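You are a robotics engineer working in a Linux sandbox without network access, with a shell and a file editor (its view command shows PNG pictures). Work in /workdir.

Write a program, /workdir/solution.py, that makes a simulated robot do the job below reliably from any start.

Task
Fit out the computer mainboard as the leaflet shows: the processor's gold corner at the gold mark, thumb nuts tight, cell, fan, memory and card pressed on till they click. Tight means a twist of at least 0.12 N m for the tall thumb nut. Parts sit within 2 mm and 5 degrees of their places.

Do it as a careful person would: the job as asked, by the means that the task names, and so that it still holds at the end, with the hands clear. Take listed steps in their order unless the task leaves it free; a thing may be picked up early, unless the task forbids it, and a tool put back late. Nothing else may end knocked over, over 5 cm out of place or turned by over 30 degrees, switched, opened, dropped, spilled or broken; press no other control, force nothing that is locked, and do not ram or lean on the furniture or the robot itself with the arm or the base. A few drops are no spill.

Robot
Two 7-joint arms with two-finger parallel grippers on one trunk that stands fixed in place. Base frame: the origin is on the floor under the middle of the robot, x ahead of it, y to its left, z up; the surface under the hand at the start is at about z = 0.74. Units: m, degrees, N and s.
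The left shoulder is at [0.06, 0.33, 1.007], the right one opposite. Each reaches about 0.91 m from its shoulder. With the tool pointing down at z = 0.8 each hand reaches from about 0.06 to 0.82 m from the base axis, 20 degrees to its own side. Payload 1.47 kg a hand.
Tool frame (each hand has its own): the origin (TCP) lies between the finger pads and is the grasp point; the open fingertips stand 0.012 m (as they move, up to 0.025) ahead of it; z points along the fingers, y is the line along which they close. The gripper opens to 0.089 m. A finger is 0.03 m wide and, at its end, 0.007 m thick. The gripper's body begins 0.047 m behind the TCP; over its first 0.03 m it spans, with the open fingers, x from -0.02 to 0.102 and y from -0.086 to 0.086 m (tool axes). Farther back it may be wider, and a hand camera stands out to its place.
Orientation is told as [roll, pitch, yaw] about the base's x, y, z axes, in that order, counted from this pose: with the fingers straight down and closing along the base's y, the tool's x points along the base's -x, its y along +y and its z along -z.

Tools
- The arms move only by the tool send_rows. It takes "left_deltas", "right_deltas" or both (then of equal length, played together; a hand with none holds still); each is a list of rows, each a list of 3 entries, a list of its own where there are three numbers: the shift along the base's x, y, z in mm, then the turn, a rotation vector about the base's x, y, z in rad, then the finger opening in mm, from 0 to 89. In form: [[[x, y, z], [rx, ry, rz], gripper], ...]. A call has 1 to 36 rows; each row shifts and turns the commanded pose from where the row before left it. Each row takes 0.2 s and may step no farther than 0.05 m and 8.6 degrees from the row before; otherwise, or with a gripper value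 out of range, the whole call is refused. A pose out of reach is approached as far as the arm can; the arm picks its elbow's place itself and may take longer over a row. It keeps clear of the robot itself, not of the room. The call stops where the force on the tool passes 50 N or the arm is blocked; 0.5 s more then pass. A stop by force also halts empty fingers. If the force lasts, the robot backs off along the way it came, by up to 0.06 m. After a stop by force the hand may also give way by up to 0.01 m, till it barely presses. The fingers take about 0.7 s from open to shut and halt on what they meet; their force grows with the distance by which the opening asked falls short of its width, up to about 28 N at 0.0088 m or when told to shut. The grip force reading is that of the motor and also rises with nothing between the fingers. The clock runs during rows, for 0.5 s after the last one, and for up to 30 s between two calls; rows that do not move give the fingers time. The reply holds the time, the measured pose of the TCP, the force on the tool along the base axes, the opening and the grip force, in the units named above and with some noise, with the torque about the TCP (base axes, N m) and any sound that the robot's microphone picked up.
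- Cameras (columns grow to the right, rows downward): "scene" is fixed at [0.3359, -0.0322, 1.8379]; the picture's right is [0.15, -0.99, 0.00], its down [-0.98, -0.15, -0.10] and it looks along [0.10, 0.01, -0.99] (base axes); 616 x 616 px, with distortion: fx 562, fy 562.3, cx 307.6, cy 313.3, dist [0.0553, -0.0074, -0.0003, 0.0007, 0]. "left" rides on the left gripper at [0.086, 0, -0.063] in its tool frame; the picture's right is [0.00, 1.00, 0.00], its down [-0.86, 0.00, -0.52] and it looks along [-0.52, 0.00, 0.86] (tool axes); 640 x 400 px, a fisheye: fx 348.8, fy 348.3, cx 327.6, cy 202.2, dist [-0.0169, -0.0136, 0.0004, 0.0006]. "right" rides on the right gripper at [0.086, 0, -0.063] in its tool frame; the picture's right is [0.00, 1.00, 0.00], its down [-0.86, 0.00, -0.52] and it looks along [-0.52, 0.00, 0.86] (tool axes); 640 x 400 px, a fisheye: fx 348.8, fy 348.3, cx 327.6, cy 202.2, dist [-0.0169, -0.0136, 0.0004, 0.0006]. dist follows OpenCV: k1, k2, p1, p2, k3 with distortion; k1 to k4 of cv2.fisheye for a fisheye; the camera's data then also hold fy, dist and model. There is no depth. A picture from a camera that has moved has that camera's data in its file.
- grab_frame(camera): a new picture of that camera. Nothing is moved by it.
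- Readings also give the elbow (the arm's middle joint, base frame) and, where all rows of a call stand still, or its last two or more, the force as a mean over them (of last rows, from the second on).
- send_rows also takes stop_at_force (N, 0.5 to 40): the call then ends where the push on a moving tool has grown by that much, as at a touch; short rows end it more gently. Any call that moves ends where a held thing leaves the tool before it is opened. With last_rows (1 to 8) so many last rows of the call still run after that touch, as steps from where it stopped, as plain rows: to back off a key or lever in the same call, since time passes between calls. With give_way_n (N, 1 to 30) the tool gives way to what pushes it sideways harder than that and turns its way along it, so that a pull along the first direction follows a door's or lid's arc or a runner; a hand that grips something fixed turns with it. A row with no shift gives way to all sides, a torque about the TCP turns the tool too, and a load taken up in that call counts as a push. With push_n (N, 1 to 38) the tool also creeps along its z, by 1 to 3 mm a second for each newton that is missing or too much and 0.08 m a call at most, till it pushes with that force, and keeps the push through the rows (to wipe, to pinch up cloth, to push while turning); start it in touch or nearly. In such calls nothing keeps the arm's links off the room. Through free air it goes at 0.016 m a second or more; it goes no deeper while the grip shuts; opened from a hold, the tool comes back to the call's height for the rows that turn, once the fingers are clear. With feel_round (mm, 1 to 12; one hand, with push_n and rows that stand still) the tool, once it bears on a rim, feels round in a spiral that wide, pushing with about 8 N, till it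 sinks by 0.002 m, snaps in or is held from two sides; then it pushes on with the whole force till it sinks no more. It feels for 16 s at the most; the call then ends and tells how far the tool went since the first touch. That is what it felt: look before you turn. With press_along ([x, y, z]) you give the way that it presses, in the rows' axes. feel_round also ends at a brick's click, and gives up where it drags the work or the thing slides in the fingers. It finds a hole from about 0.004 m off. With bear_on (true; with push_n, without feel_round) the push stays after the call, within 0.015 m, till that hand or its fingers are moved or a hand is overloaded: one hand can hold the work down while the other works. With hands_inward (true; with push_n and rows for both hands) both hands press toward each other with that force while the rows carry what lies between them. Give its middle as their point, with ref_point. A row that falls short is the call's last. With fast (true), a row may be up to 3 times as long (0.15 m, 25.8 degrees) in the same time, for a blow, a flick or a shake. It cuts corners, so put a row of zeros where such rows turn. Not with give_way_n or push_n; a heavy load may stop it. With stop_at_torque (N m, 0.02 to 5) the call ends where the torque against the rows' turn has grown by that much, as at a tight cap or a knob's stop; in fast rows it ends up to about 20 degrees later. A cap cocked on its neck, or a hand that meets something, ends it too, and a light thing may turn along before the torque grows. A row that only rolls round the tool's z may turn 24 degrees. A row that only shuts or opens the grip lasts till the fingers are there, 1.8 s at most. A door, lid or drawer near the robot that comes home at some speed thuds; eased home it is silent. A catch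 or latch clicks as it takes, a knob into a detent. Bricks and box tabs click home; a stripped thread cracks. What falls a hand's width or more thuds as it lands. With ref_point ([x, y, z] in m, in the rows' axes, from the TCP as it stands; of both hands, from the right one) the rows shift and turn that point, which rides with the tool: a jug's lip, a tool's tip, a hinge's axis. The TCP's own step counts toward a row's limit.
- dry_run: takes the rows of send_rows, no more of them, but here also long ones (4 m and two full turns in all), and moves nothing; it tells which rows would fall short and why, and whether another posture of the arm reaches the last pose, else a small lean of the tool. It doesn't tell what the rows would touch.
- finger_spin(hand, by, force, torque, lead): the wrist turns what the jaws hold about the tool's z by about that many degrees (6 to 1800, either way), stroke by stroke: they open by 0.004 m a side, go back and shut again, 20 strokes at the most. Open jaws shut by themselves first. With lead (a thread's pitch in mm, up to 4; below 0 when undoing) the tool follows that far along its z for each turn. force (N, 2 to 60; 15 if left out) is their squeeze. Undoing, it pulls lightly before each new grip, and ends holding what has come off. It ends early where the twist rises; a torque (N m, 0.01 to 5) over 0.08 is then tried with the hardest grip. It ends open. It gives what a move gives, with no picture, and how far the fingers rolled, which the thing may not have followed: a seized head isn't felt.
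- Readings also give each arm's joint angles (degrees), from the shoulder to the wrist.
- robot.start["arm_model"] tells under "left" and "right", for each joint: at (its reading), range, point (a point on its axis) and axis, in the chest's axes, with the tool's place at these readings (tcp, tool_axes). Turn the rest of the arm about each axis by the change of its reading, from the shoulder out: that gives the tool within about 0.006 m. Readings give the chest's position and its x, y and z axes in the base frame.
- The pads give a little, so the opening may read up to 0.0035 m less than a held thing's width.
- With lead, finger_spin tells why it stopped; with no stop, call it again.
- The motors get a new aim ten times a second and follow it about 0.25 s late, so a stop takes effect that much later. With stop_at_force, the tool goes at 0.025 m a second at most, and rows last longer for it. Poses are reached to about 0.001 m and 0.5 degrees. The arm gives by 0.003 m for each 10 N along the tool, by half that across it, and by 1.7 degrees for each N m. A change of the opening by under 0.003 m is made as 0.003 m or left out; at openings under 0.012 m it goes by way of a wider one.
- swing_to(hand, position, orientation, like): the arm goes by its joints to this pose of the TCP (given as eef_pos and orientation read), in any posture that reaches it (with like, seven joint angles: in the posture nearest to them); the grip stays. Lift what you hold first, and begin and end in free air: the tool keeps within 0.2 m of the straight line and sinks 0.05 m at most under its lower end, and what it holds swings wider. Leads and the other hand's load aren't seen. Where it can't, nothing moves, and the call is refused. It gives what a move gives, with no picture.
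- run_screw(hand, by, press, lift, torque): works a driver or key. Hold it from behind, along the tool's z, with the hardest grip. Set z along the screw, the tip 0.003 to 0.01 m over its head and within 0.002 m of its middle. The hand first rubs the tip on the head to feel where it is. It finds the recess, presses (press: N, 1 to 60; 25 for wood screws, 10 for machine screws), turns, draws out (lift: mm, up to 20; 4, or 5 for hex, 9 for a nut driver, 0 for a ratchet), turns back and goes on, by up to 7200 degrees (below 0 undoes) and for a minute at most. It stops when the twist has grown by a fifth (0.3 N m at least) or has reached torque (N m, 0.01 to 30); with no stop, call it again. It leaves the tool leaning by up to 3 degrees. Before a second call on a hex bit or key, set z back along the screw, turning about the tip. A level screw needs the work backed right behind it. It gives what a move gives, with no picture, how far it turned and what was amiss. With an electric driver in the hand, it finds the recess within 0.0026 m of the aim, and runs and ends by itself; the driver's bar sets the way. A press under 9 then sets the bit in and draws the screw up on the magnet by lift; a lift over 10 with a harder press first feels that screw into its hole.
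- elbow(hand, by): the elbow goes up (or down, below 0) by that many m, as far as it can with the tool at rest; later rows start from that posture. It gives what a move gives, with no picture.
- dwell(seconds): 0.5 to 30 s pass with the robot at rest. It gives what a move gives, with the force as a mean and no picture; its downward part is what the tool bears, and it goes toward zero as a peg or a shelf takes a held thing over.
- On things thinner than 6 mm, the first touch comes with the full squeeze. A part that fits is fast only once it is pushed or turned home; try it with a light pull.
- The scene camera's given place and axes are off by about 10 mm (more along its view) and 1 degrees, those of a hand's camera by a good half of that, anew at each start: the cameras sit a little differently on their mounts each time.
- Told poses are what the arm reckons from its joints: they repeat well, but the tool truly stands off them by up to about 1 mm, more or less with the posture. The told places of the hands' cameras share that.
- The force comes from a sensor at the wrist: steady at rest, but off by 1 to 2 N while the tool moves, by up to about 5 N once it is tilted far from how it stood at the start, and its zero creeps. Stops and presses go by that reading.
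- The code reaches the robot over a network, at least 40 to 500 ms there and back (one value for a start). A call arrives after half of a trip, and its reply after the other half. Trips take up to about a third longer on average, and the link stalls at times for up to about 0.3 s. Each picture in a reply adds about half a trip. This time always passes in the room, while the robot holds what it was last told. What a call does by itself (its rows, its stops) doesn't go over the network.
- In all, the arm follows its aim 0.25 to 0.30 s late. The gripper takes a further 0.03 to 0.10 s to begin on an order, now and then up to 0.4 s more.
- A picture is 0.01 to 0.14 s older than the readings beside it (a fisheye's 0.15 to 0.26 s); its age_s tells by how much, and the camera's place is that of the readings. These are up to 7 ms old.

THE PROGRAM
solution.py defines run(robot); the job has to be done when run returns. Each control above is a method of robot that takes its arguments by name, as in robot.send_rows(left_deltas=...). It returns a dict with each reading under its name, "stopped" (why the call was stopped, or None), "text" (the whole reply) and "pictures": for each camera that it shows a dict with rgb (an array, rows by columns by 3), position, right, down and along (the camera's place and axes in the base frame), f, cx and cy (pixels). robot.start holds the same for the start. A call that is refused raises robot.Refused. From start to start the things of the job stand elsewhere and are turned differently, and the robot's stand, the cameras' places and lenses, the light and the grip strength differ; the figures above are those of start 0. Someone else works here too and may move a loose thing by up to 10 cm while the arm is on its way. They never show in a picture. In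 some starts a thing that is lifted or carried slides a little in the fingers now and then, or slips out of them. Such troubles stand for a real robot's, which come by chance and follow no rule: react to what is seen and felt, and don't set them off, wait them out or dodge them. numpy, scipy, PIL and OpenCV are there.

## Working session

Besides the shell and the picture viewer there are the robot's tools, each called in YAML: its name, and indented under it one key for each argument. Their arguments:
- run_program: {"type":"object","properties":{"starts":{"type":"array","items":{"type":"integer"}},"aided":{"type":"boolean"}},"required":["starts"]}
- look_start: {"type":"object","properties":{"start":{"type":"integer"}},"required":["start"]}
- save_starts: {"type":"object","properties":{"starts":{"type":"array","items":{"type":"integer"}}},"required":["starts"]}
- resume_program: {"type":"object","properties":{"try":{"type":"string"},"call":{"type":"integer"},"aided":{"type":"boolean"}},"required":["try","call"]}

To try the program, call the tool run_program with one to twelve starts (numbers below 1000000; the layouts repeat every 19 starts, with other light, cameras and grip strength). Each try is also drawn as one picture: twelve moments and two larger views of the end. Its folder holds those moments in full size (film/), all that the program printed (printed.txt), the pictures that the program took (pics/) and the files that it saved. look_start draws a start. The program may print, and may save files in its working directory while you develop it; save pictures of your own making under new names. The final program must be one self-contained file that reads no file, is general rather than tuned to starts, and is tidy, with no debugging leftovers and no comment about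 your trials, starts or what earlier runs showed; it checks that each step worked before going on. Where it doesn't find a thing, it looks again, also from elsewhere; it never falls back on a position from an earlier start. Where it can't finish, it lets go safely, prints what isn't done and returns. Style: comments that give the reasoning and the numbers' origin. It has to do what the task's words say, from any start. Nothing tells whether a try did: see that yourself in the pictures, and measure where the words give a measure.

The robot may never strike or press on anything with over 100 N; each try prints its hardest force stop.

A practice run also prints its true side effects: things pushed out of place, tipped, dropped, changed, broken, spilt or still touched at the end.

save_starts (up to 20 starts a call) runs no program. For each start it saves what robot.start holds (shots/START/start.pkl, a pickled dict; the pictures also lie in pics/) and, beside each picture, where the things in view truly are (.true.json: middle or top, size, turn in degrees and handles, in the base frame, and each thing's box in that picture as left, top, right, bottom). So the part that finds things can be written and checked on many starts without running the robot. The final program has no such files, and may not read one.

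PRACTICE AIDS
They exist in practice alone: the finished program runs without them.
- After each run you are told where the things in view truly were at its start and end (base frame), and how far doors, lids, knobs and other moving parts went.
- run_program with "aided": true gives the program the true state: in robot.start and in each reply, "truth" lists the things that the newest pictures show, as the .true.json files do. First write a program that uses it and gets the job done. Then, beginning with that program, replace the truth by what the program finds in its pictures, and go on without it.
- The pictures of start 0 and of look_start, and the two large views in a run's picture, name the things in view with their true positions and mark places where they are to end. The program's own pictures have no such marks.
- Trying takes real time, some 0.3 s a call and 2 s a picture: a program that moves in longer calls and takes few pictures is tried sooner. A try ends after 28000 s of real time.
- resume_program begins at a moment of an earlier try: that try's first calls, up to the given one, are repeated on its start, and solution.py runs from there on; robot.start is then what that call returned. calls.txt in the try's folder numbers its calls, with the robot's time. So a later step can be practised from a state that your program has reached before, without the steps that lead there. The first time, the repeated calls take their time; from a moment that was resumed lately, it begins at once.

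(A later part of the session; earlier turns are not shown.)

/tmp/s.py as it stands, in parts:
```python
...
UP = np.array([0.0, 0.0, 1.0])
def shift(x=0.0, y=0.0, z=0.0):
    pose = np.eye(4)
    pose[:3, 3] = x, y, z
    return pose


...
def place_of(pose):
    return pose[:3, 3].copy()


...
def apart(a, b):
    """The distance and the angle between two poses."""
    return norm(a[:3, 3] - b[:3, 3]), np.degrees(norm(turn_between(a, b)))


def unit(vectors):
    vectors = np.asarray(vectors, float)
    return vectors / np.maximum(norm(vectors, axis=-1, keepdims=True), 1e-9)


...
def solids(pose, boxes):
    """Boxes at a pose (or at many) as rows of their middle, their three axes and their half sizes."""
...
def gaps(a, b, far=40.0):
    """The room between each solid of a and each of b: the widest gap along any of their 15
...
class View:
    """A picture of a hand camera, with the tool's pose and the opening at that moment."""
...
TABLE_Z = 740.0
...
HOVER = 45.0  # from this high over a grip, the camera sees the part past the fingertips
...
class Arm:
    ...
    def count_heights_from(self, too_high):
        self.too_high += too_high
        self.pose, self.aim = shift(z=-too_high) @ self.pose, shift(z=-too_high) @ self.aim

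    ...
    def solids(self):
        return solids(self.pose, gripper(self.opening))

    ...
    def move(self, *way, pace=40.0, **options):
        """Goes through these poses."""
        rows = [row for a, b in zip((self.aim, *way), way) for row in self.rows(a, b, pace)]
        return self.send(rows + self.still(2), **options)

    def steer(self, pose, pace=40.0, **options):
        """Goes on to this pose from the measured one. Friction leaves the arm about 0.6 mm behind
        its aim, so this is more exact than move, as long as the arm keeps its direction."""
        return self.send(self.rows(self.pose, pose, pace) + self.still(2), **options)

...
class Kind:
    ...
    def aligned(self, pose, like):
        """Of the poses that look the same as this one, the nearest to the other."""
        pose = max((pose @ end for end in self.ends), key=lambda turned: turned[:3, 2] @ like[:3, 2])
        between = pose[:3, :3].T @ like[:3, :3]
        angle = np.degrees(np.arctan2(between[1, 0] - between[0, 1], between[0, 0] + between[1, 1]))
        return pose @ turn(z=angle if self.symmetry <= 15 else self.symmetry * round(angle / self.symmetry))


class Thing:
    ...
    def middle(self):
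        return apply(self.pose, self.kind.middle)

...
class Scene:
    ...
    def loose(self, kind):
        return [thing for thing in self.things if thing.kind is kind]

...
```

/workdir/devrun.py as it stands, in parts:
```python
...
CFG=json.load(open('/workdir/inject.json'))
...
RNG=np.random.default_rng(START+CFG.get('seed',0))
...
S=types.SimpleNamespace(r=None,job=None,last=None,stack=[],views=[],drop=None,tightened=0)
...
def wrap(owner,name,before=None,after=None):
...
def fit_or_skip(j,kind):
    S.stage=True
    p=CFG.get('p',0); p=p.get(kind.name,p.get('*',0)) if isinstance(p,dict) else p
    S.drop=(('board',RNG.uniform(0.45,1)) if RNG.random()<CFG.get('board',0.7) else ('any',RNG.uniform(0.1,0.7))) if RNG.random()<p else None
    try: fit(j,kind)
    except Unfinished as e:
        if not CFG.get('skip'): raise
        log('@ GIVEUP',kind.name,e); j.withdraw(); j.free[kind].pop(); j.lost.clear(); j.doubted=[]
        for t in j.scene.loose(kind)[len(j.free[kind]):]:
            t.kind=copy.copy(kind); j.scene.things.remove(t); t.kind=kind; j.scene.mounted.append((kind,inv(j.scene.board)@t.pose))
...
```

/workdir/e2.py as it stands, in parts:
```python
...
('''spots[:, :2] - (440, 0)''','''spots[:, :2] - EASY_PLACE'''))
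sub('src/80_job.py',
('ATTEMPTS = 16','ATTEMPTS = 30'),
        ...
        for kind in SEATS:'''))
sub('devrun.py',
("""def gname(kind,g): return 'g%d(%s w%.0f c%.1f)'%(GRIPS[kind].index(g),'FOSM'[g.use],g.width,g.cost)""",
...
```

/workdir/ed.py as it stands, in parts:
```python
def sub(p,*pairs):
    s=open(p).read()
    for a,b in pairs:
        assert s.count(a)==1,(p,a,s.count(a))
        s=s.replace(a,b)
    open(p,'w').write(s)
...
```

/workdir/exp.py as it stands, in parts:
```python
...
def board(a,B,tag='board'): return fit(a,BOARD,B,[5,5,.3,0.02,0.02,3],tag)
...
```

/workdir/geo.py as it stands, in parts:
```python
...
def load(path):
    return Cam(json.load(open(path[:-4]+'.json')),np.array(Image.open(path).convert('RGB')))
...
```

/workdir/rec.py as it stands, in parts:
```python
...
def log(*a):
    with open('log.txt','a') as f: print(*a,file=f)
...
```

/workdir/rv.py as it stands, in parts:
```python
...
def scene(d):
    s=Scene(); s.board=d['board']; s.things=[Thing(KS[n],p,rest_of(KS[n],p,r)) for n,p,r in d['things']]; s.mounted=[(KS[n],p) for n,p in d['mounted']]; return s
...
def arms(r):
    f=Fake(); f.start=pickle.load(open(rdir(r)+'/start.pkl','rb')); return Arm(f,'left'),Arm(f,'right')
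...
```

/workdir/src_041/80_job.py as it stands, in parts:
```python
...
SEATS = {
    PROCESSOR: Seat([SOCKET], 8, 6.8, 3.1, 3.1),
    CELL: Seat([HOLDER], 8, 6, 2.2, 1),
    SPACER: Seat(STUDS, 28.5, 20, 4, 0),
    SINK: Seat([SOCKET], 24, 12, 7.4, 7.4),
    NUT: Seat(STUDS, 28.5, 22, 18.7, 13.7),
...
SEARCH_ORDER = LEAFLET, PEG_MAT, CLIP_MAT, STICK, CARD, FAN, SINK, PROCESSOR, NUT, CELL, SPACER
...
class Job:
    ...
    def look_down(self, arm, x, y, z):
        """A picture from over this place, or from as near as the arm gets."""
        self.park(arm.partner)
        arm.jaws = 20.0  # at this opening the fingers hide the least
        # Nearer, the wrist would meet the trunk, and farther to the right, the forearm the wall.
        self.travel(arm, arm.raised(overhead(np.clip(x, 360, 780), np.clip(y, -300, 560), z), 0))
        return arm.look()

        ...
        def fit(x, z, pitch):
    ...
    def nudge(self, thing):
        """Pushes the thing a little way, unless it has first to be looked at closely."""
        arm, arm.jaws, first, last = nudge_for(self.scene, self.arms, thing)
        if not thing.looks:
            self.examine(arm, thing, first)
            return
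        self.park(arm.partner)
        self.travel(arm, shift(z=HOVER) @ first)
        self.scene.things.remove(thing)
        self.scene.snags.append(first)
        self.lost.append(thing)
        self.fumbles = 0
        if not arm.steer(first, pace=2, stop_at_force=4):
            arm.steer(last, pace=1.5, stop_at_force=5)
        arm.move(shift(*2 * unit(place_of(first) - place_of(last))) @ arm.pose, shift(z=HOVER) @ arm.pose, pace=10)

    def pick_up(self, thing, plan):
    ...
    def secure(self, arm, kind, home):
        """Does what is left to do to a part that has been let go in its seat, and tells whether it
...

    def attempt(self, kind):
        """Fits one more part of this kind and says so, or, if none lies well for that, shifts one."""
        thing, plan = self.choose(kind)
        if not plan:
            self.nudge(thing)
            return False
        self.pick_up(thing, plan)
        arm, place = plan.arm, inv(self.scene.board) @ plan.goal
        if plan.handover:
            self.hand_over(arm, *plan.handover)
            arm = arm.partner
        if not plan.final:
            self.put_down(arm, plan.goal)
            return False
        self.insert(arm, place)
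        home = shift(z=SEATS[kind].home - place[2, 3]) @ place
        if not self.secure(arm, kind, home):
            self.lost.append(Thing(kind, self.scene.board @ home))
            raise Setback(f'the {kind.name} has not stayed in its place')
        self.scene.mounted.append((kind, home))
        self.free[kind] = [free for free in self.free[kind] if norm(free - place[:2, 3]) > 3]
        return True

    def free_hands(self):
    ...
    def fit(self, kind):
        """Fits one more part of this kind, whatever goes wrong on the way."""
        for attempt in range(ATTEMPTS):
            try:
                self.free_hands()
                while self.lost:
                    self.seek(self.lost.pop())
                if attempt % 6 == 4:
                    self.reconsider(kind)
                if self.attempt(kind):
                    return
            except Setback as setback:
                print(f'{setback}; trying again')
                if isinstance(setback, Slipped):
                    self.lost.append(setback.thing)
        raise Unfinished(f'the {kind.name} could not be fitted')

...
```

View /workdir/v/a.png

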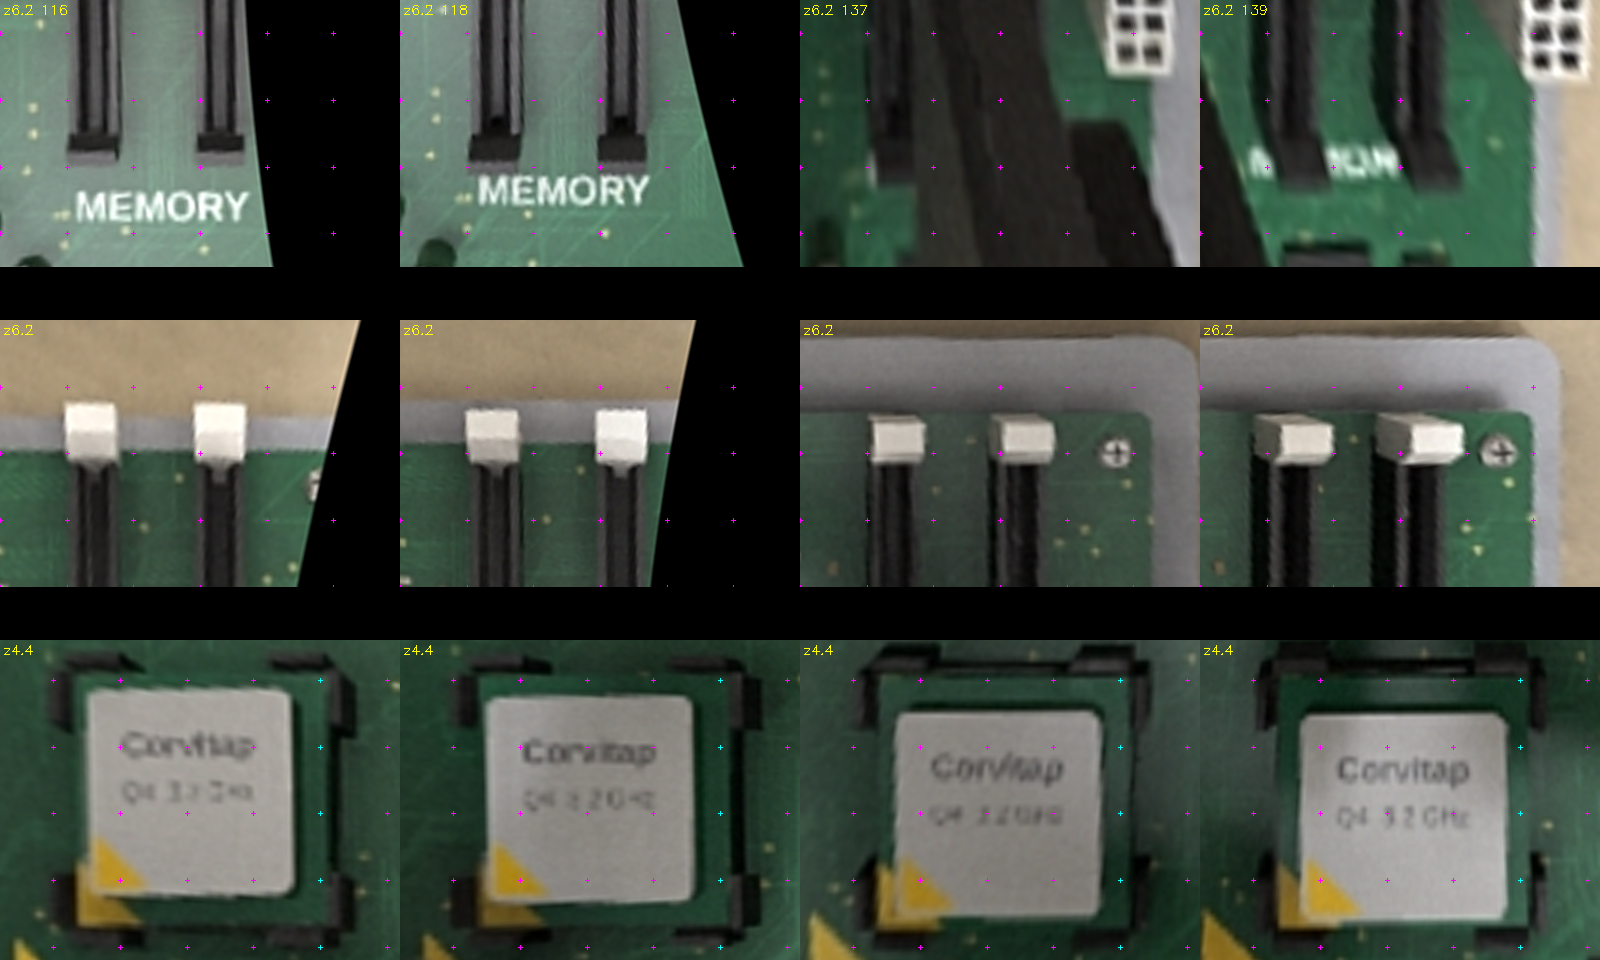

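```bash
cd /workdir && python3 - <<'E'
from ed import sub,between
sub('src/80_job.py',
("""        if not arm.steer(first, pace=2, stop_at_force=4):
            arm.steer(last, pace=1.5, stop_at_force=5)
        arm.move(shift(*2 * unit(place_of(first) - place_of(last))) @ arm.pose, shift(z=HOVER) @ arm.pose, pace=10)
""",'''        ahead = unit(place_of(last) - place_of(first))
        stuck = not arm.steer(first, pace=2, stop_at_force=4) and arm.steer(last, pace=1.5, stop_at_force=5)
        if stuck and np.ptp(thing.points @ ahead) > 90:
            self.pry(arm, thing, ahead)
        arm.move(shift(*-3 * ahead) @ arm.pose, shift(*HOVER * UP - 3 * ahead) @ arm.pose, pace=10)

    def pry(self, arm, thing, ahead):
        """A long part that won't slide is caught at its far end, as a stick is between the ends of a slot.
        Pressed against that catch, its near end goes up with the fingertip and is swung to the freer side."""
        def room(aside):
            return gaps(solids(shift(*aside + 10 * UP) @ thing.pose, thing.kind.shape.boxes), self.scene.solids()).min()

        raised = shift(z=30) @ arm.pose  # that lifts its middle over the 12 mm of the power socket
        aside = max((by * np.cross(UP, ahead) for by in (40, -40)), key=room)
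        arm.move(raised, shift(*aside) @ raised, pace=2.2, push_n=5, press_along=ahead.tolist())
'''),
("""    def attempt(self, kind):
        \"\"\"Fits one more part of this kind and says so, or, if none lies well for that, shifts one.\"\"\"
""",'''    def mount(self, kind, home):
        self.scene.mounted.append((kind, home))
        self.free[kind] = [free for free in self.free[kind] if norm(free - home[:2, 3]) > 3]

    def fallen_in(self, kind):
        """Whether a part that needs no push from the hand has fallen into its seat, and is now fast there."""
        seat, arm = SEATS[kind], self.arms[0]
        for thing, place in itertools.product(self.scene.loose(kind), [] if seat.push else self.free[kind]):
            home = shift(*place, seat.home)
            pose = kind.aligned(inv(self.scene.board) @ thing.pose, home)
            if norm(pose[:2, 3] - place) < 2.5 and pose[2, 3] < seat.release + 2.5 and apart(pose, home)[1] < 8:
                self.look_down(arm, *thing.middle[:2] - (30, 0), 950)
                self.scene.things.remove(thing)
                if self.secure(arm, kind, home):
                    self.mount(kind, home)
                    return True
                self.scene.things.append(thing)
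        return False

    def attempt(self, kind):
        """Fits one more part of this kind and says so, or, if none lies well for that, shifts one."""
'''),
("""        self.scene.mounted.append((kind, home))
        self.free[kind] = [free for free in self.free[kind] if norm(free - place[:2, 3]) > 3]
        return True
""","""        self.mount(kind, home)
        return True
"""),
("                if self.attempt(kind):\n","                if self.fallen_in(kind) or self.attempt(kind):\n"))
sub('devrun.py',("S.drop=(('board',RNG.uniform(0.45,1))","S.count=getattr(S,'count',0)+1; p=p*(S.count>=CFG.get('from',0))\n    S.drop=(('board',RNG.uniform(*CFG.get('part',(0.45,1))))"))
E
cat >> devrun.py <<'E'
wrap(Job,'pry',before=lambda j,a,t,d:log('@ PRY',a.name,d))
wrap(Job,'fallen_in',after=lambda r,j,k:log('@ DONE FALLEN IN',k.name) if r else None)
if 'resume' in CFG:
    def work(j):
        c=CFG['resume'][str(START)]; a,b=c['run'].split('_'); D='/workdir/runs/%03d_start%s'%(int(a),b); R=[]
        with open(D+'/views.pkl','rb') as f:
            while True:
                try: R.append(pickle.load(f))
                except EOFError: break
        files=sorted((p for p in glob.glob(D+'/pics/*.png') if not os.path.basename(p).startswith('000_')),key=lambda p:int(os.path.basename(p).split('_')[0]))
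        for d,p in zip(R,files): d['file']=p
        R=[d for d in R if d['n']<=c['n']]; K={k.name:k for k in SEARCH_ORDER}; last=R[-1]
        tables=[float(l.split()[2]) for l in open(D+'/log.txt') if l.startswith('@ table')]
        for arm,z in zip(j.arms,tables[::-1]):
            d=[d for d in R if d['arm']==arm.name][-1]; arm.camera.mount,arm.camera.balance=d['mount'],d['balance']; arm.count_heights_from(z-TABLE_Z)
        j.scene.board=last['board']; j.scene.mounted=[(K[n],p) for n,p in last['mounted']]; kind=K[c['kind']]
        j.scene.things=[Thing(K[n],p,(K[n].rests+K[n].fallen+K[n].propped)[r]) for n,p,r in last['things'] if n!=kind.name]
        for k,p in list(j.scene.mounted): j.free[k]=[f for f in j.free[k] if norm(f-p[:2,3])>3]
        for i,d in enumerate([d for d in R if d['stack']==['look_over_board']][-3:]):
            j.board_views[i]=View(dict(rgb=cv2.imread(d['file'])[...,::-1].copy(),f=d['focus'][0],fy=d['focus'][1],cx=d['centre'][0],cy=d['centre'][1],dist=d['dist']),d['tool'],d['opening'],j.arms[0].camera)
        j.lost.append(Thing(kind,j.scene.board@shift(*j.free[kind][0],5))); j.fit(kind)
    Job.work=work
E
python3 build.py /tmp/s.py; sed -n 1,40p rec.py; grep -n "PLAN NUDGE stk\|PLAN NUDGE memory" -m1 -B4 runs/041_start303/log.txt | cut -c1-80; sed -n '905,912p' runs/041_start286/calls.txt; sed -n '105,114p' runs/041_start303/calls.txt;  grep -n "PLAN processor" -m2 -B4 runs/041_start303/log.txt | cut -c1-80
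cat > inject.json <<'E'
{"p":0,"skip":1,"attempts":12,"resume":{"286":{"run":"41_286","n":911,"kind":"memory stick"},"303":{"run":"41_303","n":113,"kind":"processor"}}}
E
cp wrapper.py solution.py
```

```text
unused: []
longest line 120 lines 2337 over 120: 0
import pickle,numpy as np,time
def log(*a):
    with open('log.txt','a') as f: print(*a,file=f)
class Rec:
    """logs the calls of a development run"""
    def __init__(s,robot):
        s.r=robot; s.Refused=robot.Refused; s.start=dict(robot.start); s.n=0; s.pics=0; s.truth=robot.start.get('truth')
        if 'arm_model' not in s.start:
            st=pickle.load(open('/workdir/shots/0/start.pkl','rb')); s.start['arm_model']=st['arm_model']; log('no arm model')
    def __getattr__(s,k):
        f=getattr(s.r,k)
        def call(**kw):
            s.n+=1; t=time.time()
            try: r=f(**kw)
            except s.Refused as e: log('#%d'%s.n,k,'REFUSED',e); raise
            if r.get('truth'): s.truth=r['truth']
            if k=='grab_frame': log('#%d'%s.n,'pic',kw['camera']); return r
            n=kw.get('hand') or ('left' if 'left_deltas' in kw else 'right'); rows=kw.get(n+'_deltas')
            arg={a:b for a,b in kw.items() if 'deltas' not in a and a not in('hand','position','orientation','like')}
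            what='%d rows %s %.0fdeg g%.1f'%(len(rows),np.round(np.sum([x[0] for x in rows],0),1),np.degrees(np.linalg.norm(np.sum([x[1] for x in rows],0))),rows[-1][2]) if rows else ''
            extra=[l for l in r['text'].split('\n') if l and not l.startswith(('left_','right_','chest','clock','stops so','left joints','right joints'))]
            extra=[l.replace('the force on the tool changed by as much as was asked','FORCE').split('; the commanded pose')[0] for l in extra]
            if n+'_eef_pos' in r:
                log('#%d t=%.0f'%(s.n,r['clock']),n[0].upper(),k[:5],what,arg or '','->',np.round(np.array(r[n+'_eef_pos'])*1000,1).tolist(),r[n+'_orientation'],'F',r[n+'_ft_force'],'T',r[n+'_wrist_torque'],'o%.1f'%(r[n+'_opening']*1000),r[n+'_finger_force'],'q',np.round(r[n+'_joint angles']).astype(int).tolist(),extra or '','(%.1fs)'%(time.time()-t))
            else: log('#%d'%s.n,k,extra)
            return r
        return call
2188-#1631 t=3526 L send_ 3 rows [-0. -0. -0.] 0deg g20.0  -> [501.3, 56.3, 901.
2189-#1632 pic left
2190-@ note True memory stick [657.8 -29.8 757. ] yaw -93.9 tilt 45.8 share 0.84
2191-@ find_on_board memory stick True 103s
2192:@ PLAN NUDGE memory stick [657.8 -29.8 757. ] yaw -93.9 tilt 45.8 share 0.8
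905 1858.6 s swing_to
906 1860.1 s send_rows
907 1860.4 s grab_frame
908 1862.2 s swing_to
909 1863.7 s send_rows
910 1864.1 s grab_frame
911 1897.2 s swing_to
912 1898.8 s send_rows
105 199.8 s swing_to
106 201.1 s send_rows
107 201.2 s grab_frame
108 202.6 s swing_to
109 203.9 s send_rows
110 204.1 s grab_frame
111 205.5 s swing_to
112 206.8 s send_rows
113 207.0 s grab_frame
114 226.3 s swing_to
112-#87 pic left
113-#88 t=172 L swing   -> [500.7, 54.9, 901.3] [-0.2, 31.1, 179.9] F [0.2, 0.7,
114-#89 t=173 L send_ 3 rows [-0. -0. -0.] 0deg g20.0  -> [500.7, 54.9, 901.3] [
115-#90 pic left
116:@ PLAN processor [559.4 254.4 754. ] left g12(F w30 c0.0)   cost 2.5 to [-18
--
145-#112 t=207 L send_ 3 rows [-0. -0. -0.] 0deg g20.0  -> [501.1, 55.1, 901.4] 
146-#113 pic left
147-@ note True processor [675.9  70.7 758.1] yaw -93.0 tilt 0.0 share 0.66 ev 1
148-@ find_on_board processor True 15s
149:@ PLAN processor [675.9  70.7 760.3] left g0(F w30 c0.0)   cost 6.5 to [-18.
```

resume_program:
  try: "041_start303"
  call: 113
  aided: true

```text
start 303: the program ran to its end; ended at 254 s after 15 calls; force stops 0; side effects: none; picture: runs/042_start303/film.png
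truly, at the start (base frame, m): computer mainboard middle [0.643, 0.056, 0.761], turned -94.0 degrees; processor middle [0.56, 0.255, 0.753], turned -90.0 degrees; finned heat sink middle [0.461, -0.172, 0.759], turned -163.0 degrees; nylon spacer middle [0.483, 0.421, 0.746], turned -123.0 degrees; nylon spacer middle [0.456, 0.249, 0.746], turned -30.0 degrees; nylon spacer middle [0.45, 0.145, 0.746], turned 86.0 degrees; nylon spacer middle [0.753, 0.245, 0.746], turned -159.0 degrees; coin cell middle [0.56, 0.34, 0.753], turned -90.0 degrees; tall thumb nut middle [0.785, 0.361, 0.748], turned 136.0 degrees; tall thumb nut middle [0.733, 0.31, 0.749], turned -164.0 degrees; tall thumb nut middle [0.696, 0.286, 0.766], turned 90.0 degrees; tall thumb nut middle [0.649, 0.259, 0.752], turned -76.0 degrees; square fan middle [0.418, -0.287, 0.747], turned 102.0 degrees; memory stick middle [0.683, -0.106, 0.761], turned -90.0 degrees; memory stick middle [0.683, -0.148, 0.761], turned -90.0 degrees; network card middle [0.814, -0.298, 0.748], turned -151.0 degrees
truly, at the end (base frame, m): computer mainboard middle [0.643, 0.056, 0.761], turned -94.0 degrees; processor middle [0.676, 0.071, 0.762], turned -93.0 degrees; finned heat sink middle [0.461, -0.172, 0.759], turned -163.0 degrees; nylon spacer middle [0.483, 0.421, 0.746], turned -123.0 degrees; nylon spacer middle [0.456, 0.249, 0.746], turned -30.0 degrees; nylon spacer middle [0.45, 0.145, 0.746], turned 86.0 degrees; nylon spacer middle [0.753, 0.245, 0.746], turned -159.0 degrees; coin cell middle [0.56, 0.34, 0.753], turned -90.0 degrees; tall thumb nut middle [0.785, 0.361, 0.748], turned 136.0 degrees; tall thumb nut middle [0.733, 0.31, 0.749], turned -70.0 degrees; tall thumb nut middle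 [0.696, 0.286, 0.766], turned 90.0 degrees; tall thumb nut middle [0.651, 0.259, 0.751], turned -11.0 degrees; square fan middle [0.418, -0.287, 0.747], turned 102.0 degrees; memory stick middle [0.683, -0.106, 0.761], turned -90.0 degrees; memory stick middle [0.683, -0.148, 0.761], turned -90.0 degrees; network card middle [0.814, -0.298, 0.748], turned -151.0 degrees
```

```bash
cd /workdir; ./lg 42_303 | tail -30; cat inject.json; wc -l src/*; ls runs | tail -30
```

```text
@ seek processor [675.4 70.9 763.6]
#1 L swing -> [575.3,129.4,901.5] [0.0,31.0,-180.0] F [-0.5,0.6,0.7] T [-0.09,-0.03,-0.06] o19.5 0.0 
#2 L 3 [-0. -0. -0.] g20.0 -> [575.8,130.3,901.4] [0.1,31.0,-179.9] F [-0.1,1.3,0.6] T [-0.17,0.01,-0.1] o19.5 0.0 
#4 L swing -> [576.8,-19.5,901.6] [-0.1,31.0,-179.9] F [0.5,0.8,1.1] T [-0.11,0.13,-0.08] o19.5 0.1 
#5 L 3 [-0. -0. -0.] g20.0 -> [576.1,-19.5,901.1] [0.0,31.0,-180.0] F [-0.5,0.6,0.5] T [-0.09,-0.04,-0.06] o19.5 0.1 
#7 L swing -> [501.5,55.4,901.6] [0.1,31.1,-179.9] F [0.0,0.9,0.5] T [-0.11,0.03,-0.08] o19.5 0.0 
#8 L 3 [-0. -0. -0.] g20.0 -> [500.6,55.2,901.7] [0.0,31.0,-180.0] F [0.0,0.5,0.6] T [-0.08,0.04,-0.06] o19.5 0.1 
@ note True processor [675.9 70.9 758.] yaw -93.1 tilt 0.0 share 0.68 ev 196 rest 3B TRUE-mid [0.1 0.1 1.8] tilt 0 yaw -93.0
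@ find_on_board processor True 31s
#10 L swing -> [604.9,70.9,851.1] [0.0,30.9,-179.9] F [0.0,0.9,0.8] T [-0.14,0.04,-0.1] o19.5 0.1 
#11 L 3 [-0. -0. -0.] g20.0 -> [604.4,70.7,851.4] [0.0,31.0,-180.0] F [0.2,1.1,0.7] T [-0.16,0.07,-0.11] o19.5 0.0 
@ board [642.1 54.9 756.6] yaw -93.8 tilt 0.0 0.74 of 434 [-0.2 -0.2 0.2 -0. 0. 0.]
@ IN PLACE processor True [1.6 -0.5 -0.1 -0.2 -1.7 0.4] 145/185 TRUE-mid [0.8 0.3 0.1] tilt 0 yaw -93.0
@ DONE FALLEN IN processor
#14 L swing -> [329.7,380.4,979.5] [-0.1,0.0,179.9] F [0.3,-0.2,0.6] T [0.02,0.03,-0.01] o19.5 0.1 
#15 L 3 [0. 0. 0.] g20.0 -> [330.0,380.2,979.3] [-0.1,-0.2,179.9] F [0.0,0.0,0.5] T [-0.01,-0.01,-0.01] o19.5 0.0 
@ END left: {'cell': 1,'spacer': 4,'heat sink': 1,'thumb nut': 4,'fan': 1,'memory stick': 2,'card': 1} calls 15 43 s wall,32 s cpu 218 MB
{"p":0,"skip":1,"attempts":12,"resume":{"286":{"run":"41_286","n":911,"kind":"memory stick"},"303":{"run":"41_303","n":113,"kind":"processor"}}}
    10 src/00_about.py
   130 src/10_geometry.py
   325 src/20_vision.py
   142 src/30_models.py
   277 src/40_arm.py
    92 src/45_calibrate.py
   243 src/50_search.py
   125 src/60_grips.py
   259 src/70_plan.py
   738 src/80_job.py
  2341 total
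037_start6
037_start7
038_start266
038_start267
038_start268
038_start269
038_start270
038_start273
038_start274
038_start277
038_start278
038_start279
039_start274
039_start278
040_start268
040_start274
040_start278
041_start285
041_start286
041_start288
041_start290
041_start291
041_start294
041_start295
041_start299
041_start300
041_start301
041_start302
041_start303
042_start303
```

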